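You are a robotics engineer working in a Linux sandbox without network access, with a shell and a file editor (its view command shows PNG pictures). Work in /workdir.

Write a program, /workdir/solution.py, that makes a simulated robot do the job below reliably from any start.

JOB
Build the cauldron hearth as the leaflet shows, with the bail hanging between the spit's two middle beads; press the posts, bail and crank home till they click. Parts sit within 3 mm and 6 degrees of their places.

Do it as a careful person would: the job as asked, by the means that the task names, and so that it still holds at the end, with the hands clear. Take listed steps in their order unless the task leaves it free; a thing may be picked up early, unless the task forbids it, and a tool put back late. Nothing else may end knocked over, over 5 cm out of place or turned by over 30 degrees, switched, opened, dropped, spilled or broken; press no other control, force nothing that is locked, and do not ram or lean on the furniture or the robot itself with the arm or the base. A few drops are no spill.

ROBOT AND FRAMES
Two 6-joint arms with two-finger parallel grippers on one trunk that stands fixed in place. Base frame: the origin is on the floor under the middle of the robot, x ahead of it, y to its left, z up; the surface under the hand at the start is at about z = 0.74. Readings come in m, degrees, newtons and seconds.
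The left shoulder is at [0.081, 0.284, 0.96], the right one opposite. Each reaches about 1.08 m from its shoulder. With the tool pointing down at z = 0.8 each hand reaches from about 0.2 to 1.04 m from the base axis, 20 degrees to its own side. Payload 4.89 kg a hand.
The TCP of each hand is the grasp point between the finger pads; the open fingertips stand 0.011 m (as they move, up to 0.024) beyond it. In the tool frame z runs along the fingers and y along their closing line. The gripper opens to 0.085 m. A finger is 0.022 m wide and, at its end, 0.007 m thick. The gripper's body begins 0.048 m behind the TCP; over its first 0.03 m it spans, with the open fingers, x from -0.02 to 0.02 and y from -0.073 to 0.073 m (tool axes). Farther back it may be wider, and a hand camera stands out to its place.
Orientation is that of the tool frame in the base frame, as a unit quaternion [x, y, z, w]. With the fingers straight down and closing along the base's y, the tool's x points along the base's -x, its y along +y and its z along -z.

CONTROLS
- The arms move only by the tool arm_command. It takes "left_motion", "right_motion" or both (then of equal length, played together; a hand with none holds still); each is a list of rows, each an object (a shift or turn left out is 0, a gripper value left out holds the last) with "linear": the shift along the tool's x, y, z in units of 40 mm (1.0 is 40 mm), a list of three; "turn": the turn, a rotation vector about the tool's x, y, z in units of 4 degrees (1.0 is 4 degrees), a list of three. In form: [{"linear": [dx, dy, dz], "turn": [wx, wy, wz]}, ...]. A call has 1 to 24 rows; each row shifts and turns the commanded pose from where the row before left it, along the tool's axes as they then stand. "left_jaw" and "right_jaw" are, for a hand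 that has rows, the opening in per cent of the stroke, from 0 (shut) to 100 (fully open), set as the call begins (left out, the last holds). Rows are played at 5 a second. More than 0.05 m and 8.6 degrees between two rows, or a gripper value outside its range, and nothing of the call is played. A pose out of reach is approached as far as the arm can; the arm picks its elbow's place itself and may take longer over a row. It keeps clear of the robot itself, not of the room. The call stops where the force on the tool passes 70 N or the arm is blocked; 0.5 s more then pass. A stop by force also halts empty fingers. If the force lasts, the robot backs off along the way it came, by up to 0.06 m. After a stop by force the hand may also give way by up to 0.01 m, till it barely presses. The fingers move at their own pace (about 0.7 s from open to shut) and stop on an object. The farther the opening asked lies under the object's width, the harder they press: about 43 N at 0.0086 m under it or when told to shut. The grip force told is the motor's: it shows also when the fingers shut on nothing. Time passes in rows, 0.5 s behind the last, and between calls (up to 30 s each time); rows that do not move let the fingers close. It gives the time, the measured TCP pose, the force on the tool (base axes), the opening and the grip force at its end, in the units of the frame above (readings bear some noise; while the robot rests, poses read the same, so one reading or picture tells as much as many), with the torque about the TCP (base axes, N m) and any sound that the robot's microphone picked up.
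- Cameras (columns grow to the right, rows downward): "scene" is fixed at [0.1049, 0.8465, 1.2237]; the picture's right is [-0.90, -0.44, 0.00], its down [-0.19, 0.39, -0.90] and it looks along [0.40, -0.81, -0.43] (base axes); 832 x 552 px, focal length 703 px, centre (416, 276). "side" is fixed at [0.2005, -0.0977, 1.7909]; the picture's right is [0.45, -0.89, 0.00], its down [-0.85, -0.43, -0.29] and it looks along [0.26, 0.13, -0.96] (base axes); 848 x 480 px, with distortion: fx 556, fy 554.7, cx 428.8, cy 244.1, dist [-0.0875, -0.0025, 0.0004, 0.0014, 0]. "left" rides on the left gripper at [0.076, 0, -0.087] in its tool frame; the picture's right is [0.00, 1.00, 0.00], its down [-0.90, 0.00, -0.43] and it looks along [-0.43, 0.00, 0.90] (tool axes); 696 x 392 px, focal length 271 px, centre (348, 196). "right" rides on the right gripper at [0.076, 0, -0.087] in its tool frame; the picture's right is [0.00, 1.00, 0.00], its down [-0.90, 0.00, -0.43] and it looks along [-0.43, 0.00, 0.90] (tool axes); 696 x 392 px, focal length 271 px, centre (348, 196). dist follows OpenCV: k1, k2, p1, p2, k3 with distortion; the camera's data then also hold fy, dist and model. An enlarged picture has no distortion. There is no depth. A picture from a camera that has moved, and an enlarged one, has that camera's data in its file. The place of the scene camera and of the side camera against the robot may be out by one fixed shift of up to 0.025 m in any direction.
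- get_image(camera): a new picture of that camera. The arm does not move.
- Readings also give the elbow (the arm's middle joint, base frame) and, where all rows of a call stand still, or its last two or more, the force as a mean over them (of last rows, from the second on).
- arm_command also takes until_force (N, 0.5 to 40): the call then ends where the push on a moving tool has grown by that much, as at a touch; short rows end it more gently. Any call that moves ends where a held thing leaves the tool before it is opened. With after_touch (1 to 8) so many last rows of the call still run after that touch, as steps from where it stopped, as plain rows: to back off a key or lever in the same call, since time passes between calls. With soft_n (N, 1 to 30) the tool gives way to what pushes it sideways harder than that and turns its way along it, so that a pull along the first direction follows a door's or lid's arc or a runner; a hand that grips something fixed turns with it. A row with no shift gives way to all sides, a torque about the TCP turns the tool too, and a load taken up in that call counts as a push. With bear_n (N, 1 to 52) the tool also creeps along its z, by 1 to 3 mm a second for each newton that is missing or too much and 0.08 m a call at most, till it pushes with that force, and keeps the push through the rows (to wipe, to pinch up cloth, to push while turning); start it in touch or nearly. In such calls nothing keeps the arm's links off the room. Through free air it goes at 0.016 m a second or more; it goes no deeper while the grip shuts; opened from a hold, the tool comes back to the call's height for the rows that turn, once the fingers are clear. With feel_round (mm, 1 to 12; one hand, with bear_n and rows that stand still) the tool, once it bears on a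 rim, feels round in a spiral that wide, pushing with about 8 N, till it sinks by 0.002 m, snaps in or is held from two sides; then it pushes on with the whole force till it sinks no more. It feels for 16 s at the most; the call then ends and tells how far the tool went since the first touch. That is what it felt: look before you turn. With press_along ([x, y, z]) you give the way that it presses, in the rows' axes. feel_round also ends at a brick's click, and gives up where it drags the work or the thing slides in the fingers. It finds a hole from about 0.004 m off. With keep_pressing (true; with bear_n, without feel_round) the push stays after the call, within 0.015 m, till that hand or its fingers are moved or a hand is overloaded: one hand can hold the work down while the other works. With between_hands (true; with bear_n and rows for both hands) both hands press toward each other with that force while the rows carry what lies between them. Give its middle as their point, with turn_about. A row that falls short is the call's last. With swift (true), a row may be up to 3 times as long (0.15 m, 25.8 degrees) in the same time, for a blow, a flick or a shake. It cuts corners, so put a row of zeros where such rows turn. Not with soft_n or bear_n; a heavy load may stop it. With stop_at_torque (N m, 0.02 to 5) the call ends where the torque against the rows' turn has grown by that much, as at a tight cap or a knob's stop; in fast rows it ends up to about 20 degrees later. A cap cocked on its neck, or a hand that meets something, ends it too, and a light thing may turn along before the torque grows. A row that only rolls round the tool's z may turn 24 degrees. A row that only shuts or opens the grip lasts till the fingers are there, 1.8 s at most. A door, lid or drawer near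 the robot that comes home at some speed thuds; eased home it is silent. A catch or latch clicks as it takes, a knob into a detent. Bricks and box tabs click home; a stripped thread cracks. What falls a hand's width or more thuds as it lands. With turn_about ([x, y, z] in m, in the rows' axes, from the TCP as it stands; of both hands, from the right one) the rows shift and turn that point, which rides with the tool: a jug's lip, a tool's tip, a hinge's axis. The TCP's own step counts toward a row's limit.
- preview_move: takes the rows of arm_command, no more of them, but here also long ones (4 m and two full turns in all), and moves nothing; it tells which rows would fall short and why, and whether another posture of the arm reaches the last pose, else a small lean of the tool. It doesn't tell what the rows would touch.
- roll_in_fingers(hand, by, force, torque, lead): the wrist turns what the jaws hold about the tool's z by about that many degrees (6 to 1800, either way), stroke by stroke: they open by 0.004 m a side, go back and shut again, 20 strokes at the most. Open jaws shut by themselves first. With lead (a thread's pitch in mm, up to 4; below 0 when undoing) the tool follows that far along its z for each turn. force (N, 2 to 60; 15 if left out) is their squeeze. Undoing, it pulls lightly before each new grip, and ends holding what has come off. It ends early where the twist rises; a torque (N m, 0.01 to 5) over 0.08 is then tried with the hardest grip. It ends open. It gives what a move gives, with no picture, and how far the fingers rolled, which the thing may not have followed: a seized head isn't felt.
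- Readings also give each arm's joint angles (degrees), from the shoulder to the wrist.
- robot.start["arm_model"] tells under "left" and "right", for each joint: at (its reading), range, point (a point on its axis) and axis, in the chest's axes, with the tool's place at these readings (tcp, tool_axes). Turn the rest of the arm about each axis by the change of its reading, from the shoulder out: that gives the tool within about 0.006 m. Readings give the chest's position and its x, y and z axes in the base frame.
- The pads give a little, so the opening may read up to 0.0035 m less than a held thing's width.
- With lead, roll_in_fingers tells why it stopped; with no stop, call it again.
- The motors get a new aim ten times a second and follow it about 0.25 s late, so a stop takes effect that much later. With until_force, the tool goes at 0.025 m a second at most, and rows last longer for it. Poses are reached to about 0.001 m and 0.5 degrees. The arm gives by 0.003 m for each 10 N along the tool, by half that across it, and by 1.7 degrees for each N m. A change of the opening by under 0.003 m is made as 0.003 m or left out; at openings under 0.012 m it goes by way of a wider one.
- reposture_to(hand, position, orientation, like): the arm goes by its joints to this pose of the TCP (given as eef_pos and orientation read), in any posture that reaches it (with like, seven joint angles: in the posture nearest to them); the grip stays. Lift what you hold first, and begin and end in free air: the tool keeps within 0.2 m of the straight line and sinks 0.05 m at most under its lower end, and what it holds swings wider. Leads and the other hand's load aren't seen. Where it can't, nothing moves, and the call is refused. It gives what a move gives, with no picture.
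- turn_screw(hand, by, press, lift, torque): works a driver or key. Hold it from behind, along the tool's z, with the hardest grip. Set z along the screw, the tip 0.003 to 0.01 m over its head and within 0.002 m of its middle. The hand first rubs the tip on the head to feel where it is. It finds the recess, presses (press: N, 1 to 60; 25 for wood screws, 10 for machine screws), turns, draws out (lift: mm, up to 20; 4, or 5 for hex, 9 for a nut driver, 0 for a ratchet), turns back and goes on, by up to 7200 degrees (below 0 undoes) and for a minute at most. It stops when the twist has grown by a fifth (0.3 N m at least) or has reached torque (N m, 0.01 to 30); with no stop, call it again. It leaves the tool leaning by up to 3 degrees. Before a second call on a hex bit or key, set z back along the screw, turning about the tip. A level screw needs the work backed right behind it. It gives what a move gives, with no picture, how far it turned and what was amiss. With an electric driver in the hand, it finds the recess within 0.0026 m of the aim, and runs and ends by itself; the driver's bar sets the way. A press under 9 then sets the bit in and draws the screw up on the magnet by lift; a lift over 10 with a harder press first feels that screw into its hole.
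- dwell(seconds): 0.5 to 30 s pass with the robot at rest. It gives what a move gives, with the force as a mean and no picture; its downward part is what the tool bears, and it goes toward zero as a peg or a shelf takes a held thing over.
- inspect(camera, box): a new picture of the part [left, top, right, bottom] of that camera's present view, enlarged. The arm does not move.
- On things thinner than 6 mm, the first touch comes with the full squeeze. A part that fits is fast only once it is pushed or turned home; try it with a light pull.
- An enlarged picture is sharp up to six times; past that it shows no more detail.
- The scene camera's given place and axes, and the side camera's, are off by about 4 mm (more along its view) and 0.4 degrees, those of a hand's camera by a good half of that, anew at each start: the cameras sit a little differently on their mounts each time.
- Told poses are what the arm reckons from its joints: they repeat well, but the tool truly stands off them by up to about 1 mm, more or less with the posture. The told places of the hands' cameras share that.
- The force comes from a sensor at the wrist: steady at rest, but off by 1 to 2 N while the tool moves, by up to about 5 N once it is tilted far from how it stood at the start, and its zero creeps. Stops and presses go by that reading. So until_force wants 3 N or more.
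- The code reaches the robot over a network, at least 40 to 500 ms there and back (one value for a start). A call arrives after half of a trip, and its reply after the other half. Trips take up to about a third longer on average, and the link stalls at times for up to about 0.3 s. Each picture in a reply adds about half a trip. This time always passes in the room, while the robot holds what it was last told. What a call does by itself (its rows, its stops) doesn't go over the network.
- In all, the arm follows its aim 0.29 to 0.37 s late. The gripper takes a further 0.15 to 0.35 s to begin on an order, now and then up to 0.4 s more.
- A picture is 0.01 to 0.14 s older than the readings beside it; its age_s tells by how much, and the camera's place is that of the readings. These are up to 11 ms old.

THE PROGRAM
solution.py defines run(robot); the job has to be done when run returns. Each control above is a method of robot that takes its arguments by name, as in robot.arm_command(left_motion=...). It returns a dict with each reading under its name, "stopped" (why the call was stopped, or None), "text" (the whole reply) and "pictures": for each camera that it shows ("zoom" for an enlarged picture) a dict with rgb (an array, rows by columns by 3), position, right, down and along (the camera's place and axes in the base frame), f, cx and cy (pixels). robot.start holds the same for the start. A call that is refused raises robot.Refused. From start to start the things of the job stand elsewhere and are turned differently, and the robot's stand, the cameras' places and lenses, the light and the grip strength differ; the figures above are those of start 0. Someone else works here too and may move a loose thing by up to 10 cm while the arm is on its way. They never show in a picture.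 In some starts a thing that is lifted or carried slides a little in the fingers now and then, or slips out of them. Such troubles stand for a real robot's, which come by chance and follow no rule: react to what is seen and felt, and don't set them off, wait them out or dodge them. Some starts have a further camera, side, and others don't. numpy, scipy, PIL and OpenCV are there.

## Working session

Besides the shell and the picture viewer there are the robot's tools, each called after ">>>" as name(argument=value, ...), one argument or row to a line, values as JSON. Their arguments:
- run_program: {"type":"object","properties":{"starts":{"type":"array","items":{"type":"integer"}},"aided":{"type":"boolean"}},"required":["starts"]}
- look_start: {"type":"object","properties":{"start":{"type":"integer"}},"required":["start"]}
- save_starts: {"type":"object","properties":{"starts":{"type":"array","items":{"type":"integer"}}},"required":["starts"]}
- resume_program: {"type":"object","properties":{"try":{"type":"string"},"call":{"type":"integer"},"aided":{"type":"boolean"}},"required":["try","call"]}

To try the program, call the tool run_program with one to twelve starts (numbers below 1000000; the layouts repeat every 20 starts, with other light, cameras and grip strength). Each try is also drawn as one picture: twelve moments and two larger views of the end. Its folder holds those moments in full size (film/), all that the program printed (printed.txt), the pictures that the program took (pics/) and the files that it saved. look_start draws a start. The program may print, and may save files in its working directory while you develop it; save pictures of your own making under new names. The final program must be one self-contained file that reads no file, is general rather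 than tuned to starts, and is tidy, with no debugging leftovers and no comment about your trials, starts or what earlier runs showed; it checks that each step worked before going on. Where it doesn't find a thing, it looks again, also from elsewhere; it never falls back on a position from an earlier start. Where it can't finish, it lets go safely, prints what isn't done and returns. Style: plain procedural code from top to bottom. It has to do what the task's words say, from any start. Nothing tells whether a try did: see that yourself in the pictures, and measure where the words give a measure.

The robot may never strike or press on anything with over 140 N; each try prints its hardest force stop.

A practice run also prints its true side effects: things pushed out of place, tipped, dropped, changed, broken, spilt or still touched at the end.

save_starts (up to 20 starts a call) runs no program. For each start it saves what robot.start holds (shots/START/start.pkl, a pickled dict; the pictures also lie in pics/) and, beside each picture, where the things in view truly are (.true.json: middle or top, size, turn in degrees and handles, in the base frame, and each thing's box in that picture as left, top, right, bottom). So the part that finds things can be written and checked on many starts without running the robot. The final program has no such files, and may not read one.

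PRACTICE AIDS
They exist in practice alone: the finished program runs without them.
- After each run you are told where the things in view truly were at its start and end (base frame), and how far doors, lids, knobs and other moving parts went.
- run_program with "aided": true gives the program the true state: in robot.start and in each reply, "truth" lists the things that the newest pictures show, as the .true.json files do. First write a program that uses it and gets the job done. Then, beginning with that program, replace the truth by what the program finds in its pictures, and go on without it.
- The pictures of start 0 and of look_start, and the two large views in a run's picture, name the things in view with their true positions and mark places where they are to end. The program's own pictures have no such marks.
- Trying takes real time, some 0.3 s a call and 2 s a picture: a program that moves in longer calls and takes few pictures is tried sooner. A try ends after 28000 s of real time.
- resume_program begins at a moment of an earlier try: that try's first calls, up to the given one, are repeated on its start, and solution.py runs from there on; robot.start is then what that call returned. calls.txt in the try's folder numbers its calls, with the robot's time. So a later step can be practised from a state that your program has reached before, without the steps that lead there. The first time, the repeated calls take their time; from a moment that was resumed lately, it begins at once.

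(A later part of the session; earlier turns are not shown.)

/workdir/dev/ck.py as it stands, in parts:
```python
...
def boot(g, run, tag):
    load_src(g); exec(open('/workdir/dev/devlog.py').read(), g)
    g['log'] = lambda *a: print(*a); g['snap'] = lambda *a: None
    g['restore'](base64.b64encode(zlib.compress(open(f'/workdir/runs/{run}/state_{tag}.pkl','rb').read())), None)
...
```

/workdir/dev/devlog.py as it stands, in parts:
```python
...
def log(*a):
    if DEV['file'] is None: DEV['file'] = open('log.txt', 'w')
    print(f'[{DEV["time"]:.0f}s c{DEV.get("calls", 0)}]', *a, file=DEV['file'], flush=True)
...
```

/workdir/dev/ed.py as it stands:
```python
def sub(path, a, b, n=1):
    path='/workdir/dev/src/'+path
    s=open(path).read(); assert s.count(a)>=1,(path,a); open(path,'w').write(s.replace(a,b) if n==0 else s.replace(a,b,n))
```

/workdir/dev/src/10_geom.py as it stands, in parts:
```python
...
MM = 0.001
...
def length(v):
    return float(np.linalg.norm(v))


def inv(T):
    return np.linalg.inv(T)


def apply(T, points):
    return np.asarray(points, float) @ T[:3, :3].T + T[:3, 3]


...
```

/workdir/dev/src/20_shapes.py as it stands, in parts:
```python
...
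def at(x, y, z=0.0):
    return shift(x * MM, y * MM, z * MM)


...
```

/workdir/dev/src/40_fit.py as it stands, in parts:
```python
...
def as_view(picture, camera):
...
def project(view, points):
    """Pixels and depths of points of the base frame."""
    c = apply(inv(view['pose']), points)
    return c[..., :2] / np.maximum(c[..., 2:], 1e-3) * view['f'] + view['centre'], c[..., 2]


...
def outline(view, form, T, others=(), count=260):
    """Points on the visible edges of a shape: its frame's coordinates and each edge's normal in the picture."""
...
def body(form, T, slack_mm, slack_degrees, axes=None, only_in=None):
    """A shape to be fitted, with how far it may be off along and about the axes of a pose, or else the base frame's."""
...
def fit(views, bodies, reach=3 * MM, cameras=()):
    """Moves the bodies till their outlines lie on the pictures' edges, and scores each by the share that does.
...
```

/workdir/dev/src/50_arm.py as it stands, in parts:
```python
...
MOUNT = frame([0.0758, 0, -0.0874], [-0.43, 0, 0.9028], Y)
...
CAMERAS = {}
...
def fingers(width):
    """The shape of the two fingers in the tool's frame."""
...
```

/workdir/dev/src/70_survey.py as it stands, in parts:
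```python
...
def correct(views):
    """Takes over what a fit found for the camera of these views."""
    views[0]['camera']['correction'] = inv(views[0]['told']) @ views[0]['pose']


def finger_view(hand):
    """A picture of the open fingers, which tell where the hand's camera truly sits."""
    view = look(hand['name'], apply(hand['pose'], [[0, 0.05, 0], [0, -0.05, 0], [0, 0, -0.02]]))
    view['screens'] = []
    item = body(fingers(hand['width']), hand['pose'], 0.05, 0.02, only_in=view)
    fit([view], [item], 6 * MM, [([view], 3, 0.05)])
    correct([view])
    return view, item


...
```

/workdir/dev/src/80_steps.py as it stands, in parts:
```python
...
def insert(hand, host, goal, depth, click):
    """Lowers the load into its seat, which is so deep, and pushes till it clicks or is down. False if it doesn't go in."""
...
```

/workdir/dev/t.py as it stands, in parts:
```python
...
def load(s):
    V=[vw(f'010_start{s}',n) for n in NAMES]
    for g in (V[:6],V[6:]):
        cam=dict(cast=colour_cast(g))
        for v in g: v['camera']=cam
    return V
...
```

```bash
cd /workdir; cat dev/st.py; python3 dev/st.py 031_start31 7 9 10 12; grep -E "measure_ (stone|broom)" runs/031_start31/log.txt | cut -c1-110 | head -60
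```

```text
import sys,glob,cv2,numpy as np
run=sys.argv[1]; ims=[]
for n in sys.argv[2:]:
    r=run
    if ':' in n: r,n=n.split(':')
    ims.append(cv2.imread(glob.glob(f'/workdir/runs/{r}/{int(n):03d}_*.jpg')[0]))
W=max(i.shape[1] for i in ims)
cv2.imwrite('/tmp/a.png',np.vstack([np.pad(i,((0,2),(0,W-i.shape[1]),(0,0))) for i in ims]))
[288s c140] measure_ stone [0.43 0.3 ] [0.94 0.92] part [ 0.   0.   1.3 -0.   0.  -0. ] host [-0.2  0.3  1.  -
[408s c194] measure_ stone [0.49 0.65] [0.66 0.92] part [-0.  -0.   0.5  0.  -0.   0. ] host [ 2.8  0.6 -0.8 -
[411s c197] measure_ stone [0.47 0.21] [0.91 0.89] part [-0.  -0.   2.9  0.  -0.  -0. ] host [-1.1 -0.4  0.8 -
[537s c257] measure_ stone [0.43 0.28] [0.94 0.92] part [ 0.1  0.   1.2 -0.   0.  -0. ] host [ 1.   0.2  1.2  
[658s c312] measure_ stone [0.48 0.74] [0.64 0.93] part [-0.  -0.  -0.3  0.  -0.   0. ] host [ 3.2  1.1 -1.4  
[661s c315] measure_ stone [0.45 0.64] [0.63 0.92] part [-0.  -0.  -0.2  0.   0.   0. ] host [ 0.2  0.3 -1.1  
[678s c326] measure_ stone [0.46 0.74] [0.61 0.93] part [-0.  -0.  -0.7  0.  -0.  -0. ] host [ 0.4 -0.2 -1.9  
[681s c329] measure_ stone [0.47 0.54] [0.63 0.92] part [-0. -0.  1.  0. -0.  0.] host [-0.3 -0.2 -0.8  0.   0
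[701s c342] measure_ stone [0.44 0.76] [0.59 0.94] part [-0.  -0.1 -0.7  0.  -0.   0. ] host [ 0.4 -0.1 -1.9  
[704s c345] measure_ stone [0.5  0.47] [0.66 0.91] part [-0. -0.  2.  0. -0. -0.] host [-0.5 -0.4 -0.4  0.   0
[706s c348] measure_ stone [0.46 0.53] [0.63 0.92] part [-0.  -0.1  0.4  0.  -0.   0. ] host [ 0.1  0.3 -1.1  
[724s c359] measure_ stone [0.45 0.72] [0.61 0.93] part [-0.  -0.1 -0.2  0.  -0.   0. ] host [ 0.3  0.  -1.6  
[727s c362] measure_ stone [0.48 0.64] [0.6  0.89] part [ 0.  -0.   3.1  0.   0.   0. ] host [-3.5 -2.6  2.7  
[729s c365] measure_ stone [0.49 0.17] [0.88 0.9 ] part [ 0.  -0.   3.1 -0.   0.  -0. ] host [ 1.3  1.   1.4  
[732s c368] measure_ stone [0.53 0.16] [0.89 0.91] part [ 0.  -0.   3.1  0.   0.  -0. ] host [ 0.3  0.4  0.8  
[785s c397] measure_ stone [0.41 0.34] [0.92 0.92] part [-0.1 -0.  -0.2  0.  -0.  -0. ] host [ 0.4  6.4  0.9  
[899s c447] measure_ stone [0.4  0.65] [0.96 0.91] part [-0.1 -0.   0.   0.  -0.  -0. ] host [ 2.1  5.9  1.   
[902s c450] measure_ stone [0.43 0.48] [0.91 0.85] part [-0.1 -0.1 -0.2  0.  -0.   0. ] host [-0.2  0.1  0.9  
[922s c463] measure_ stone [0.41 0.63] [0.95 0.9 ] part [-0.1 -0.  -0.   0.  -0.  -0. ] host [-0.1 -0.1  1.1  
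[924s c466] measure_ stone [0.42 0.56] [0.92 0.84] part [-0.1 -0.1 -0.2  0.  -0.   0. ] host [-0.   0.2  0.9  
[944s c478] measure_ stone [0.4 0.6] [0.94 0.91] part [-0.1 -0.1  0.   0.  -0.   0. ] host [-0.2  0.1  1.1  0.
[946s c481] measure_ stone [0.55 0.58] [0.92 0.84] part [-0.1 -0.   0.4  0.  -0.  -0. ] host [ 0.2 -0.3  1.2  
[990s c507] measure_ stone [0.42 0.43] [0.95 0.9 ] part [-0. -0.  1.  0. -0.  0.] host [-1.1 -4.4  0.7  0.1  0
[1112s c564] measure_ stone [0.41 0.4 ] [0.92 0.91] part [-0. -0.  1.  0. -0. -0.] host [ 0.7  1.6  0.5  0.1  
[1233s c620] measure_ stone [0.44 0.44] [0.91 0.91] part [-0.  -0.   1.3  0.  -0.  -0. ] host [ 0.4  1.6  0.6 
[1359s c680] measure_ stone [0.42 0.44] [0.78 0.92] part [-0.   0.  -1.2  0.  -0.   0. ] host [ 0.8  2.  -1.7 
[1468s c731] measure_ stone [0.84] [0.93 0.95] part [-0.   0.   0.3 -0.  -0.  -0. ] host [ 2.8  1.  -1.3 -0.  
[1470s c734] measure_ stone [0.86] [0.92 0.94] part [ 0.  -0.   0.3  0.   0.  -0. ] host [ 0.1 -0.  -1.5 -0.  
[1578s c789] measure_ stone [0.36 0.48] [0.88 0.91] part [ 0.   0.   0.3  0.   0.  -0. ] host [-3.3  1.7  1.1 
[1581s c792] measure_ stone [0.39 0.35] [0.99 0.91] part [ 0.   0.   0.2  0.   0.  -0. ] host [ 0.1 -0.2  1.  
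[1719s c856] measure_ stone [0.79 0.73] [0.97 0.95] part [-0.   0.1 -0.9 -0.  -0.   0. ] host [ 3.8  2.8 -1.2 
[1722s c859] measure_ stone [0.8  0.67] [0.95 0.95] part [ 0.   0.  -0.9 -0.   0.  -0. ] host [-0.2  0.  -0.8 
[1818s c918] measure_ broom [0.48 0.37] [0.82 0.94] part [-2.8 -0.6  1.2  2.1  2.4  0.1] host [-0.4 -0.6  1.2 
[1822s c921] measure_ broom [0.47 0.39] [0.76 0.92] part [ 0.3 -0.3 -0.4  0.1  0.   0.3] host [ 0.1  0.1  1.  
[1944s c979] measure_ broom [0.5  0.43] [0.79 0.93] part [-2.7 -0.7  1.6  1.2  2.6  0.1] host [ 0.2  3.7  1.3 
[1948s c982] measure_ broom [0.49 0.48] [0.74 0.92] part [-0.1  0.1 -0.2  0.1 -0.   0.3] host [-0.1  0.2  1.2 
```

View /tmp/a.png

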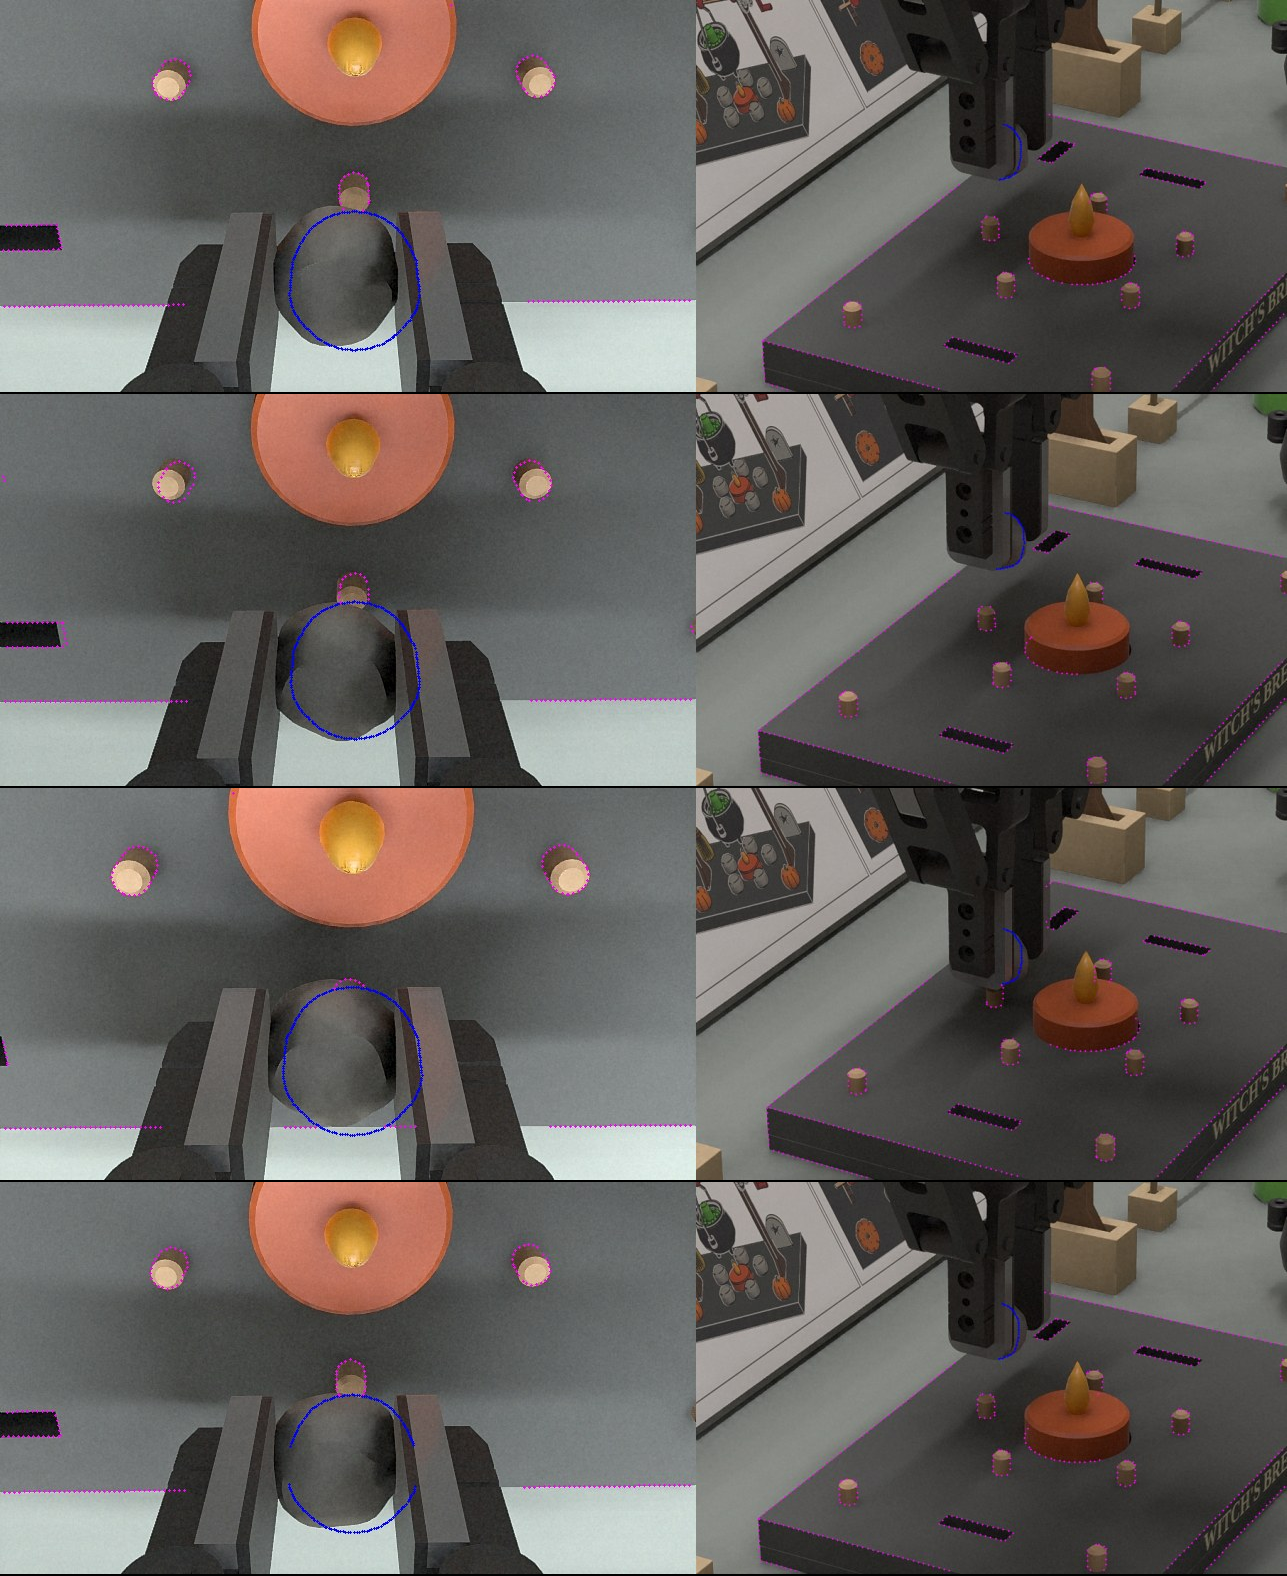

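```bash
cd /workdir; cat dev/ck.py; ls runs/031_start31/pics | head -12; sed -n 1,3p runs/031_start31/calls.txt | cut -c1-200; cat > /tmp/c.py <<'E'
import sys,pickle,glob,numpy as np
sys.path.insert(0,'/workdir/dev')
from scipy.spatial.transform import Rotation as R
np.set_printoptions(precision=2,suppress=True,linewidth=200)
class U(pickle.Unpickler):
    def persistent_load(s,n): return n
for f in sorted(glob.glob('/workdir/runs/03[01]_start*/state_survey.pkl'))+sorted(glob.glob('/workdir/runs/029_start*/state_survey.pkl')):
    try: s=U(open(f,'rb')).load()
    except Exception as e: print(f,e); continue
    print(f.split('/')[3], *[ (c['correction'][:3,3]*1e3, np.degrees(R.from_matrix(c['correction'][:3,:3]).as_rotvec())) for n,c in s['CAMERAS'].items() if n!='scene'])
E
python3 /tmp/c.py | sed 's/array//g'
```

```text
import sys, zlib, base64; sys.path.insert(0,'/workdir/dev')
from util import *
def boot(g, run, tag):
    load_src(g); exec(open('/workdir/dev/devlog.py').read(), g)
    g['log'] = lambda *a: print(*a); g['snap'] = lambda *a: None
    g['restore'](base64.b64encode(zlib.compress(open(f'/workdir/runs/{run}/state_{tag}.pkl','rb').read())), None)
def scans(g, run, upto, n):
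    fs=sorted(glob.glob(f'/workdir/runs/{run}/pics/*_zoom.json'), key=lambda f:int(os.path.basename(f).split('_')[0])); out=[]
    for f in fs[::-1]:
        if int(os.path.basename(f).split('_')[0])>upto: continue
        p=json.load(open(f))
        if p['position'][2]>1.15 and p['position'][0]>0.2 and p['f']<520:
            p['rgb']=cv2.imread(f[:-4]+'png')[...,::-1].copy(); out.append(g['as_view'](p,g['CAMERAS']['left' if p['position'][1]>0 else 'right']))
            if len(out)==n: break
    return out[::-1]
def show(g, views, items, path='/tmp/a.png', size=130, zoom=3):
    rows=[]
    for entry,T in items:
        ims=[]; c=g['apply'](T,entry['middle'])
        for v in (g['best_views'](c,views)*4)[:4]:
            u=g['project'](v,c)[0]; M=np.array([[zoom,0,size*zoom/2-zoom*u[0]+(zoom-1)/2*0],[0,zoom,size*zoom/2-zoom*u[1]]],float)
            im=cv2.warpAffine(v['rgb'][...,::-1].copy(),M,(int(size*zoom),int(size*zoom)),flags=cv2.INTER_CUBIC)
            for a,b in g['project'](v,g['apply'](T,g['outline'](v,entry['form'],T,count=60)[0]))[0]@M[:,:2].T+M[:,2]: cv2.circle(im,(int(a),int(b)),1,(255,0,0),-1)
            ims.append(im)
        rows.append(np.hstack(ims))
    cv2.imwrite(path,np.vstack(rows))
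000_left.json
000_left.png
000_right.json
000_right.png
000_scene.json
000_scene.png
000_side.json
000_side.png
001_zoom.json
001_zoom.png
002_zoom.json
002_zoom.png
1 0.2 s inspect
2 0.4 s inspect
3 3.2 s arm_command
030_start17 (([ 0.64, -2.2 ,  1.27]), ([-0.02,  0.26, -0.07])) (([-0.02, -0.97,  2.45]), ([ 0.07, -0.09,  0.17]))
030_start18 (([0.59, 1.18, 1.97]), ([0.08, 0.14, 0.06])) (([-1.39,  0.92,  0.96]), ([-0.02, -0.06, -0.07]))
030_start19 (([ 1.43, -1.15, -2.86]), ([-0.01,  0.1 ,  0.07])) (([ 1.68, -1.44, -0.26]), ([ 0.04, -0.16, -0.17]))
030_start20 (([1.11, 0.53, 4.23]), ([-0.06, -0.06,  0.21])) (([1.38, 1.01, 4.  ]), ([-0.3 , -0.05, -0.08]))
030_start21 (([ 0.65,  0.61, -1.67]), ([0.03, 0.01, 0.16])) (([-1.2 , -0.05, -2.01]), ([ 0.09, -0.16,  0.33]))
030_start22 (([-2.41,  0.15,  5.15]), ([0.2 , 0.04, 0.06])) (([-3.01, -2.07,  2.82]), ([-0.2 , -0.12,  0.13]))
030_start23 (([ 0.17, -0.98,  3.1 ]), ([-0.21, -0.02, -0.2 ])) (([-0.3 , -0.88,  1.05]), ([-0.02,  0.22, -0.02]))
030_start24 (([-1.59,  0.72,  0.93]), ([ 0.33,  0.06, -0.03])) (([-0.53, -1.43,  1.25]), ([ 0.24, -0.08,  0.27]))
030_start25 (([-1.08,  0.43,  2.63]), ([ 0.17, -0.09, -0.26])) (([1.78, 0.39, 1.31]), ([-0.1 ,  0.23, -0.13]))
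030_start26 (([-1.39,  1.53,  2.72]), ([ 0.3 , -0.04, -0.03])) (([-0.37, -0.48,  2.58]), ([-0.09, -0.06, -0.19]))
030_start27 (([-0.6 , -1.59,  1.28]), ([ 0.09, -0.04,  0.29])) (([-0.52, -0.33, -0.15]), ([ 0.1 , -0.07, -0.  ]))
030_start36 (([-0.77, -0.83, -0.63]), ([-0.14, -0.09,  0.11])) (([ 2.28,  2.51, -7.16]), ([0.04, 0.18, 0.08]))
031_start28 (([-0.64, -0.3 ,  1.36]), ([0.14, 0.05, 0.17])) (([ 1.5 ,  2.27, -0.63]), ([-0.13, -0.13, -0.05]))
031_start29 (([1.64, 0.05, 1.91]), ([ 0.02, -0.06, -0.22])) (([-0.73,  1.91, -1.32]), ([-0.19,  0.17, -0.12]))
031_start30 (([-0.79,  2.06,  0.85]), ([ 0.12, -0.36,  0.09])) (([ 1.61,  1.45, -0.5 ]), ([-0.18, -0.04,  0.17]))
031_start31 (([-0.84, -1.68,  1.26]), ([0.12, 0.  , 0.32])) (([ 1.38,  0.01, -1.5 ]), ([-0.13, -0.26,  0.11]))
031_start32 (([0.28, 0.  , 3.24]), ([0.08, 0.04, 0.15])) (([ 0.84, -0.16,  4.19]), ([-0.03,  0.03, -0.06]))
031_start33 (([-0.71,  1.14,  2.64]), ([ 0.05, -0.13, -0.06])) (([ 0.62,  0.86, -1.81]), ([0.17, 0.04, 0.16]))
031_start34 (([-0.12, -0.89, -2.45]), ([-0.06,  0.04,  0.18])) (([-1.29,  0.2 ,  3.8 ]), ([0.11, 0.33, 0.12]))
031_start35 (([-3.15,  0.22, -4.36]), ([ 0.1 , -0.05,  0.21])) (([-1.11, -1.64, -0.82]), ([-0.11, -0.2 , -0.03]))
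031_start37 (([-0.89, -1.22, -0.87]), ([-0.02,  0.21,  0.16])) (([3.16, 1.31, 1.53]), ([0.13, 0.1 , 0.12]))
031_start38 (([-0.66, -2.46, -1.21]), ([ 0.06, -0.  ,  0.21])) (([-1.14,  1.23,  4.76]), ([ 0.16, -0.01,  0.09]))
031_start43 (([-0.11, -0.28,  0.23]), ([ 0.03, -0.24, -0.08])) (([-0.96,  2.57, -1.2 ]), ([0.31, 0.2 , 0.04]))
031_start47 (([-2.  , -0.21,  4.76]), ([-0.  , -0.09, -0.08])) (([-0.36,  0.08, -2.5 ]), ([ 0.04, -0.02,  0.16]))
```

```bash
cd /workdir; cat dev/util.py | head -30; cat > /tmp/c2.py <<'E'
import sys; sys.path.insert(0,'/workdir/dev')
from ck import *
boot(globals(),'031_start31','survey')
ims=[]
p=json.load(open('/workdir/runs/031_start31/pics/001_zoom.json')); p['rgb']=cv2.imread('/workdir/runs/031_start31/pics/001_zoom.png')[...,::-1].copy()
p0=json.load(open('/workdir/runs/031_start31/pics/000_left.json'))
told=as_view(p,dict(correction=np.eye(4)))['told']
H=told@inv(MOUNT)
print(H, p['f'],p['cx'],p['cy'], p0['f'])
for corr in (np.eye(4), CAMERAS['left']['correction']):
    v=as_view(p,dict(correction=corr)); im=(255*(p['rgb'][...,::-1]/255.)**.6).astype(np.uint8).copy()
    for u in project(v,apply(H,outline(v,fingers(0.0853),H)[0]))[0]: cv2.circle(im,(int(round(u[0])),int(round(u[1]))),1,(255,0,0),-1)
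    ims.append(im)
cv2.imwrite('/tmp/a.png',cv2.resize(np.vstack(ims),None,fx=1.5,fy=1.5))
E
python3 /tmp/c2.py
```

```text
import pickle, glob, os, sys, json
import numpy as np, cv2
np.set_printoptions(precision=4,suppress=True,linewidth=170)
def load_src(g, upto='99'):
    for f in sorted(glob.glob('/workdir/dev/src/*.py')):
        if os.path.basename(f)[:2] <= upto:
            exec(compile(open(f).read(), f, 'exec'), g)
def pk(run,n): return pickle.load(open(f'/workdir/runs/{run}/{n}.pkl','rb'))
def rectify(view, T, xr, yr, px=0.2, grid=5, gamma=0.8):
    """picture of plane z=0 of T; x to the right, y up; ranges in mm"""
    xs=np.arange(xr[0],xr[1],px); ys=np.arange(yr[1],yr[0],-px)
    P=np.stack(list(np.meshgrid(xs,ys))+[np.zeros((len(ys),len(xs)))],-1)*1e-3
    M=np.linalg.inv(view['pose'])@T
    C=P@M[:3,:3].T+M[:3,3]
    uv=(C[...,:2]/C[...,2:]*view['f']+view['centre']).astype(np.float32)
    im=cv2.remap(view['rgb'],uv[...,0],uv[...,1],cv2.INTER_CUBIC)[...,::-1]
    im=(255*(im/255.)**gamma).astype(np.uint8)
    ov=im.copy()
    for x in np.arange(np.ceil(xr[0]/grid)*grid,xr[1],grid):
        u=int(round((x-xr[0])/px)); cv2.line(ov,(u,0),(u,im.shape[0]),(255,0,0),1)
    for y in np.arange(np.ceil(yr[0]/grid)*grid,yr[1],grid):
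        v=int(round((yr[1]-y)/px)); cv2.line(ov,(0,v),(im.shape[1],v),(255,0,0),1)
    im=cv2.addWeighted(im,0.75,ov,0.25,0)
    for x in np.arange(np.ceil(xr[0]/grid/2)*grid*2,xr[1],2*grid):
        cv2.putText(im,f'{x:g}',(int((x-xr[0])/px)+1,im.shape[0]-3),0,0.4,(255,0,0),1)
    for y in np.arange(np.ceil(yr[0]/grid/2)*grid*2,yr[1],2*grid):
        cv2.putText(im,f'{y:g}',(1,int((yr[1]-y)/px)-2),0,0.4,(255,0,0),1)
    return im
def tile(ims,cols,path='/tmp/a.png'):
    rows=[]
[[-1.    -0.001  0.002  0.518]
 [-0.001  1.    -0.001  0.341]
 [-0.002 -0.001 -1.     1.086]
 [ 0.     0.     0.     1.   ]] 662.9 349.2 -33.6 271.4
```

View /tmp/a.png

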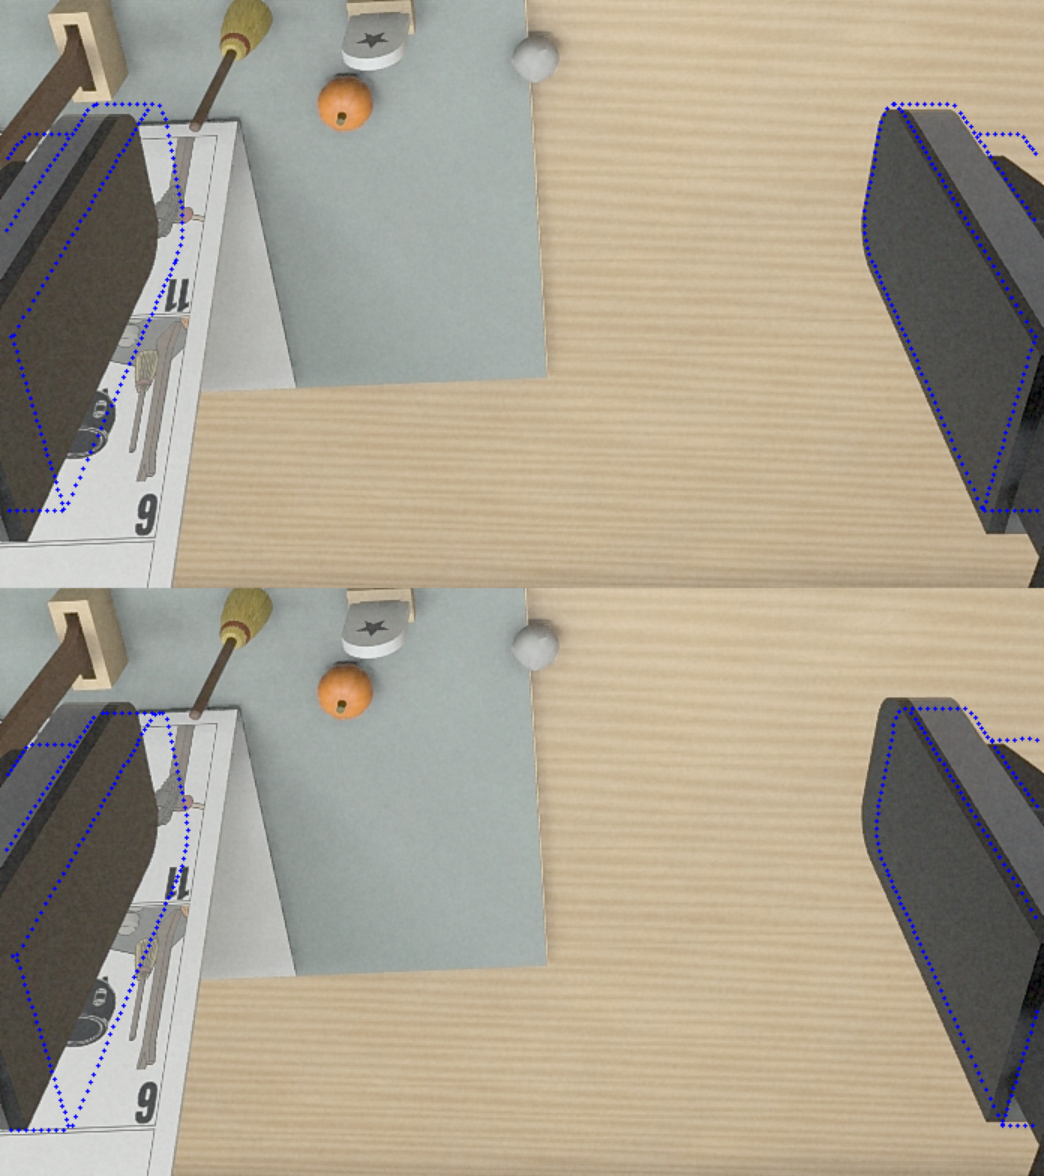

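```bash
cd /workdir; export OMP_NUM_THREADS=1 OPENBLAS_NUM_THREADS=1; cat > dev/t15.py <<'E'
import sys,time; sys.path.insert(0,'/workdir/dev')
from ck import *
boot(globals(),'031_start31','survey')
np.set_printoptions(precision=1)
for r in sorted(glob.glob('/workdir/runs/03[01]_start*')):
  for n in ('001','002'):
    p=json.load(open(f'{r}/pics/{n}_zoom.json')); p['rgb']=cv2.imread(f'{r}/pics/{n}_zoom.png')[...,::-1].copy()
    v0=as_view(p,dict(correction=np.eye(4))); H=v0['told']@inv(MOUNT)
    out=[]; t=time.time()
    for k,(i,j,l) in enumerate([(0,0,0)]+[(i,j,l) for i in (-2.5,0,2.5) for j in (-2.5,0,2.5) for l in (-3,3)]):
        v=dict(v0,pose=v0['pose']@at(i,j,l)); item=body(fingers(0.0853),H,0.05,0.02)
        fit([v],[item],(6 if k==0 else 3)*MM,[([v],3,0.05)])
        out.append((item['score'],(inv(v['told'])@v['pose'])[:3,3]/MM))
    b=max(out,key=lambda o:o[0])
    print(r[-11:],n,'single %.2f'%out[0][0],out[0][1],'best %.2f'%b[0],b[1],'n agree',sum(length(o[1]-b[1])<0.7 for o in out),'second %.2f'%max([o[0] for o in out if length(o[1]-b[1])>1.2]+[0]), '%.1fs'%(time.time()-t))
E
python3 dev/t15.py
```

```text
030_start17 001 single 0.83 [ 1.3 -1.4  0.8] best 0.83 [ 1.3 -1.4  0.8] n agree 10 second 0.53 0.5s
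030_start17 002 single 0.86 [-0.6 -0.8  2.6] best 0.86 [-0.6 -0.8  2.6] n agree 7 second 0.57 0.5s
030_start18 001 single 0.83 [1.1 1.3 1.5] best 0.83 [1.1 1.3 1.5] n agree 6 second 0.63 0.5s
030_start18 002 single 0.81 [-1.3  0.9  1.1] best 0.81 [-1.3  0.9  1.1] n agree 10 second 0.40 0.4s
030_start19 001 single 0.79 [ 1.8 -1.  -3. ] best 0.80 [ 1.9 -1.  -3. ] n agree 7 second 0.62 0.5s
030_start19 002 single 0.82 [ 1.5 -2.   0.4] best 0.82 [ 1.5 -2.   0.4] n agree 8 second 0.52 0.5s
030_start20 001 single 0.81 [0.9 0.8 3.5] best 0.81 [0.9 0.8 3.5] n agree 8 second 0.43 0.6s
030_start20 002 single 0.79 [1.  1.1 3.9] best 0.79 [1.  1.1 3.9] n agree 7 second 0.41 0.6s
030_start21 001 single 0.78 [ 0.7  1.  -2.1] best 0.78 [ 0.7  1.  -2.1] n agree 9 second 0.53 0.6s
030_start21 002 single 0.80 [-1.6 -0.2 -1.7] best 0.80 [-1.6 -0.3 -1.7] n agree 12 second 0.60 0.6s
030_start22 001 single 0.86 [-2.5  0.6  4.9] best 0.86 [-2.5  0.6  4.9] n agree 6 second 0.44 0.6s
030_start22 002 single 0.36 [-1.8 -2.6 -0.7] best 0.79 [-3.3 -1.8  3.4] n agree 3 second 0.45 0.5s
030_start23 001 single 0.82 [ 0.2 -0.5  2.9] best 0.82 [ 0.2 -0.5  2.9] n agree 9 second 0.52 0.5s
030_start23 002 single 0.82 [ 0.1 -1.2  1. ] best 0.83 [ 0.1 -1.2  1. ] n agree 10 second 0.45 0.6s
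030_start24 001 single 0.82 [-1.9 -0.4  1. ] best 0.83 [-1.9 -0.4  1. ] n agree 10 second 0.45 0.6s
030_start24 002 single 0.84 [-1.2 -2.1  1.7] best 0.84 [-1.2 -2.1  1.7] n agree 6 second 0.53 0.5s
030_start25 001 single 0.87 [-1.6  0.4  2.2] best 0.87 [-1.6  0.4  2.2] n agree 8 second 0.54 0.6s
030_start25 002 single 0.84 [2.2 0.7 1.7] best 0.84 [2.2 0.7 1.7] n agree 6 second 0.60 0.5s
030_start26 001 single 0.87 [-1.4  1.   2.7] best 0.87 [-1.4  1.   2.7] n agree 7 second 0.53 0.5s
030_start26 002 single 0.78 [-0.9 -0.3  3. ] best 0.79 [-0.9 -0.3  3. ] n agree 8 second 0.40 0.6s
030_start27 001 single 0.81 [-0.6 -1.4  0.8] best 0.82 [-0.6 -1.4  0.8] n agree 10 second 0.60 0.6s
030_start27 002 single 0.81 [-0.6 -0.6 -0.5] best 0.81 [-0.6 -0.6 -0.5] n agree 11 second 0.60 0.7s
030_start36 001 single 0.79 [-1.4 -0.4 -0.7] best 0.80 [-1.4 -0.4 -0.7] n agree 10 second 0.56 0.6s
030_start36 002 single 0.73 [ 2.4  2.4 -6.7] best 0.73 [ 2.4  2.4 -6.7] n agree 4 second 0.55 0.6s
031_start28 001 single 0.83 [-0.8 -0.4  1.3] best 0.83 [-0.8 -0.5  1.3] n agree 10 second 0.46 0.5s
031_start28 002 single 0.79 [ 1.   2.8 -0.2] best 0.79 [ 1.   2.8 -0.2] n agree 7 second 0.51 0.6s
031_start29 001 single 0.86 [1.6 0.2 1.6] best 0.86 [1.6 0.2 1.6] n agree 9 second 0.51 0.5s
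031_start29 002 single 0.86 [-0.3  2.1 -1.3] best 0.86 [-0.3  2.1 -1.3] n agree 9 second 0.62 0.5s
031_start30 001 single 0.81 [-1.7  2.1  0.8] best 0.81 [-1.7  2.1  0.7] n agree 9 second 0.49 0.5s
031_start30 002 single 0.79 [1.4 2.  0. ] best 0.79 [1.4 2.  0. ] n agree 9 second 0.57 0.6s
031_start31 001 single 0.40 [-0.1 -1.6  0.7] best 0.89 [ 1.5 -0.2  3.8] n agree 5 second 0.55 0.5s
031_start31 002 single 0.78 [ 0.9  0.5 -1.1] best 0.78 [ 0.9  0.5 -1.1] n agree 10 second 0.60 0.5s
031_start32 001 single 0.89 [ 0.2 -0.2  2.9] best 0.90 [ 0.2 -0.2  2.9] n agree 9 second 0.59 0.5s
031_start32 002 single 0.85 [ 0.7 -0.3  4.3] best 0.85 [ 0.7 -0.3  4.3] n agree 6 second 0.49 0.5s
031_start33 001 single 0.77 [-1.1  1.1  2. ] best 0.78 [-1.1  1.1  2. ] n agree 8 second 0.42 0.5s
031_start33 002 single 0.83 [ 0.1  0.4 -1.6] best 0.83 [ 0.1  0.4 -1.6] n agree 9 second 0.64 0.5s
031_start34 001 single 0.72 [ 0.1 -0.1 -2.7] best 0.72 [ 0.1 -0.1 -2.6] n agree 13 second 0.57 0.5s
031_start34 002 single 0.83 [-0.5 -0.8  3.7] best 0.84 [-0.5 -0.8  3.7] n agree 7 second 0.48 0.5s
031_start35 001 single 0.75 [-3.6  0.5 -4.7] best 0.75 [-3.6  0.5 -4.7] n agree 4 second 0.52 0.5s
031_start35 002 single 0.82 [-1.2 -1.4 -0.8] best 0.82 [-1.2 -1.4 -0.8] n agree 10 second 0.51 0.5s
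031_start37 001 single 0.78 [-0.5 -1.1 -1.3] best 0.79 [-0.5 -1.1 -1.3] n agree 14 second 0.54 0.5s
031_start37 002 single 0.72 [3.1 0.9 1.9] best 0.75 [3.1 0.9 1.9] n agree 6 second 0.59 0.5s
031_start38 001 single 0.84 [-0.6 -2.1 -1.1] best 0.84 [-0.6 -2.1 -1.1] n agree 11 second 0.59 0.6s
031_start38 002 single 0.82 [-0.7  1.1  5.1] best 0.82 [-0.7  1.1  5.1] n agree 5 second 0.47 0.6s
031_start43 001 single 0.81 [-0.4 -0.1 -0.6] best 0.82 [-0.4 -0.1 -0.6] n agree 7 second 0.63 0.5s
031_start43 002 single 0.78 [-0.8  2.  -0.5] best 0.78 [-0.8  2.  -0.5] n agree 8 second 0.54 0.5s
031_start47 001 single 0.87 [-2.3 -0.   4.4] best 0.87 [-2.3 -0.   4.4] n agree 6 second 0.44 0.6s
031_start47 002 single 0.82 [-0.2 -0.3 -2.1] best 0.83 [-0.2 -0.3 -2.1] n agree 9 second 0.64 0.6s
```

```bash
cd /workdir; cat dev/ed.py; cat > /tmp/e.py <<'E'
import sys; sys.path.insert(0,'/workdir/dev')
from ed import sub
sub('70_survey.py','''    view['screens'] = []
    item = body(fingers(hand['width']), hand['pose'], 0.05, 0.02, only_in=view)
    fit([view], [item], 6 * MM, [([view], 3, 0.05)])
    correct([view])
    return view, item
''','''    form, trials = fingers(hand['width']), []
    for offset in (np.indices((4, 4, 4)).reshape(3, -1).T - 1.5) * [2.5, 2.5, 4]:
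        trial = dict(view, pose=view['pose'] @ at(*offset), screens=[])
        item = body(form, hand['pose'], 0.05, 0.02, only_in=trial)
        fit([trial], [item], 3 * MM, [([trial], 3, 0.05)])
        trials.append((trial, item))
    view, item = max(trials, key=lambda trial: trial[1]['score'])
    log('fingers', hand['name'], round(item['score'], 2), (inv(view['told']) @ view['pose'])[:3, 3] / MM)
    correct([view])
    return view, item
''')
E
python3 /tmp/e.py; grep -n "" runs/031_start32/log.txt | grep -v "refit" | sed -n '/c136\]/,/c645\]/p' | cut -c1-170 | grep -vE "CHECKPOINT|sits_|closed|measure_" | head -80
```

```text
def sub(path, a, b, n=1):
    path='/workdir/dev/src/'+path
    s=open(path).read(); assert s.count(a)>=1,(path,a); open(path,'w').write(s.replace(a,b) if n==0 else s.replace(a,b,n))
31:[266s c136] SITS stone [-0.4  0.4  0.4 -3.1  0.6 -1.4]
33:[266s c136] STEP stone
35:[282s c144] grip stone left cost 0.29 tilt 0 [0.502 0.242 0.773] in part [ 0.  0. -1.] 0.0216
37:[290s c149]    STOP stopped in row 7 (left hand): the held thing left the tool; the commanded pose is now the measured one
38:[290s c149] TROUBLE the left hand was stopped: stopped in row 7 (left hand): the held thing left the tool; the commanded pose is now the measured one ['attempt', 'fit_
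55:[338s c181] found stone [0.525 0.267 0.746] 0
57:[385s c189] grip stone left cost 0.1 tilt 0 [0.525 0.266 0.773] in part [ 0.  0. -1.] 0.0216
61:[409s c205] in [ 0.3 -0.1  7.5  0.1 -0.   0.1] [ 0.1 -0.8  1. ]
62:[413s c207]   leaned [ 0.  -0.1  7.1  2.1  3.3  0.1]
63:[417s c208] worked [ 1.2 -1.   7.4  0.4 -0.3 -0.3] [ 1.5 -0.7  5.9] 
66:[429s c218] in [-0.1 -0.   7.3 -0.1 -0.1  0.3] [ 0.4 -0.4  1. ]
67:[433s c220]   leaned [-1.   0.5  7.3 -2.3 -3.  -0.2]
68:[437s c221] worked [ 0.7 -0.3  7.5 -0.3 -0.2  0.2] [-1.3  0.2  4.6] 
71:[451s c232] in [ 0.  -0.5  7.2 -0.2 -0.  -0.4] [ 0.9 -0.7  1.4]
72:[454s c234]   leaned [ 0.8 -0.3  7.2 -0.6  4.   0.1]
73:[459s c235] worked [0.1 0.4 6.9 0.3 0.  0.2] [1.4 0.9 4.3] 
76:[469s c244] in [ 0.1 -0.   6.9 -0.1 -0.2 -0.2] [ 0.4 -0.4  0.8]
77:[472s c246]   leaned [-0.4 -0.8  7.3  0.8 -3.9  0.1]
78:[477s c247] worked [-0.5 -0.   6.9 -0.3 -0.4 -0.2] [-1.7 -0.4  4.1] 
79:[478s c248] TROUBLE the stone does not go in ['attempt', 'fit_in']
80:[482s c250] put down stone [ 0.436 -0.199  0.75 ] tilt 0 tool 0
81:[492s c255]   let go at [-0.3  0.1 -3.9  0.3  0.2 -0.4] 6.0
99:[595s c300] grip stone right cost 6.33 tilt 48 [ 0.423 -0.199  0.772] in part [-0.743  0.     0.669] 0.0216
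101:[604s c305] put down stone [ 0.438 -0.192  0.762] tilt 90 tool 42
102:[613s c308]   let go at [ 0.1 -0.1 -2.9 -0.2 -0.  -0.1] 3.1
104:[640s c318] grip stone right cost 6.75 tilt 33 [ 0.432 -0.21   0.774] in part [-0.866  0.    -0.5  ] 0.0216
106:[649s c323] put down stone [ 0.436 -0.199  0.752] tilt 0 tool 60
107:[661s c327]   let go at [-0.1  0.2 14.7  0.2 -0.2 -0.1] 1.5
109:[679s c336] grip stone right cost 0.52 tilt 0 [ 0.44  -0.197  0.773] in part [ 0.  0. -1.] 0.0216
113:[707s c353] in [-0.1  1.   5.5  0.2 -0.  -0.1] [-0.6 -0.2  1. ]
114:[710s c355]   leaned [ 0.2 -0.7  3.6  2.5  3.1 -0.1]
115:[715s c356] worked [ 0.  -0.2  0.   0.4  0.  -0.1] [-1.4 -0.1  2.8] 
117:[718s c360] SITS stone [ 0.2 -0.7  0.1 -0.4  1.7 -1.5]
119:[718s c360] STEP stone
121:[746s c372] grip stone left cost 0.58 tilt 0 [0.559 0.315 0.773] in part [ 0.  0. -1.] 0.0216
125:[777s c390] in [-0.3 -0.7 -1.5 -0.   0.2 -0.3] [-1.5 -4.2  2.1]
127:[780s c394] SITS stone [ 0.5  0.2  0.1  0.2 -1.5  2.4]
129:[780s c394] STEP stone
131:[788s c398] TROUBLE the stone is not where it was ['attempt', 'fit_in', 'take']
146:[841s c433] found stone [0.515 0.221 0.746] 0
148:[887s c441] grip stone left cost 0.69 tilt 0 [0.516 0.221 0.773] in part [ 0.  0. -1.] 0.0216
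152:[910s c456] in [0.3 0.2 5.7 0.1 0.3 0.2] [-0.2 -0.2  1. ]
153:[914s c458]   leaned [-0.1 -0.5  3.8  4.2  0.6  0.2]
154:[919s c459] worked [ 0.5 -0.9  0.2  0.4  0.1  0.3] [-1.   1.8  4.5] 
156:[923s c463] SITS stone [ 0.1 -0.3  0.2 -0.3  1.  -1.6]
158:[923s c463] STEP headstone
160:[934s c469] grip headstone left cost 0.34 tilt 0 [0.699 0.256 0.794] in part [ 0.  0. -1.] 0.006
164:[960s c485] in [-0.   0.9  9.2  0.1 -0.1  0.1] [ 0.  -0.1  1.1]
165:[964s c487]   leaned [ 1.8 -1.8  9.   2.8  2.6  0. ]
166:[968s c488] worked [ 0.6 -0.7  2.4  0.2  0.3 -0.2] [-0.2  0.6  0.5] 
167:[970s c489] bear 10 [ 0.7 -0.7 -0.3 -0.   0.3 -0.2] [-1.69  1.92  8.51] 
169:[974s c493] SITS headstone [ 0.3 -0.4 -0.1 -0.1 -0.1  0. ]
171:[974s c493] STEP broom
173:[984s c498] grip broom left cost 0.52 tilt 0 [0.693 0.192 0.82 ] in part [ 0.  0. -1.] 0.0048
177:[1014s c516] in [-0.   0.4  1.7 -0.  -0.1  0.2] [ 0.  -0.1  1.3]
178:[1016s c517] bear 10 [-0.   0.3  1.6  0.1 -0.3  0.1] [-1.99  0.56  9.21] 
179:[1019s c518] bear 15 [-0.   0.1  1.6  0.  -0.2  0.1] [-3.28  1.16 14.48] 
180:[1021s c519] bear 20 [ 0.2  0.   1.6  0.1 -0.4  0.1] [-4.41  2.01 19.33] 
182:[1025s c523] SITS broom [0.  0.3 1.  0.1 0.  4.7]
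184:[1025s c523] STEP pumpkin
186:[1037s c530] grip pumpkin left cost 0.5 tilt 0 [0.597 0.205 0.774] in part [ 0.  0. -1.] 0.0272
190:[1060s c545] in [-0.1  0.2  5.1 -0.3 -0.  -0. ] [-0.1  0.1  0.7]
191:[1063s c547]   leaned [ 0.4 -1.1  4.1  4.   0.5 -0. ]
192:[1068s c548] worked [ 0.2 -0.1 -0.2  0.2 -0.   0.2] [-1.1  0.9  5.1] 
194:[1072s c552] SITS pumpkin [ 0.2  0.1  0.2  1.   0.3 -1.6]
196:[1072s c552] STEP pumpkin
198:[1089s c562] grip pumpkin left cost 1.05 tilt 0 [0.738 0.275 0.774] in part [ 0.  0. -1.] 0.0272
202:[1118s c579] in [-0.   0.4  5.4  0.2 -0.1  0.2] [ 0.  -0.7 -0.4]
203:[1121s c581]   leaned [ 0.9 -0.8  3.7  2.2  3.4 -0.2]
204:[1126s c582] worked [ 0.7 -0.7  0.3  0.1 -0.2  0.2] [ 2.  -1.2  4.2] 
206:[1130s c586] SITS pumpkin [-0.7  0.6  0.2  0.7  1.2  0.3]
208:[1130s c586] STEP post
210:[1142s c594] grip post left cost 0.05 tilt 0 [0.69  0.116 0.892] in part [ 0.  0. -1.] 0.006
213:[1160s c605] TROUBLE the base is not where it was ['attempt', 'fit_in', 'insert', 'line_up', 'measure', 'compare']
222:[1210s c636] found plug [ 0.441 -0.373  0.746] 5
223:[1210s c636] found cauldron [ 0.539 -0.251  0.746] 0
224:[1210s c636] found spit [ 0.432 -0.068  0.752] 90
225:[1210s c636] found post [ 0.637 -0.234  0.756] 0
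226:[1210s c636] found bail [ 0.625 -0.329  0.746] 1
227:[1210s c636] found big gear [ 0.623 -0.4    0.746] 5
```

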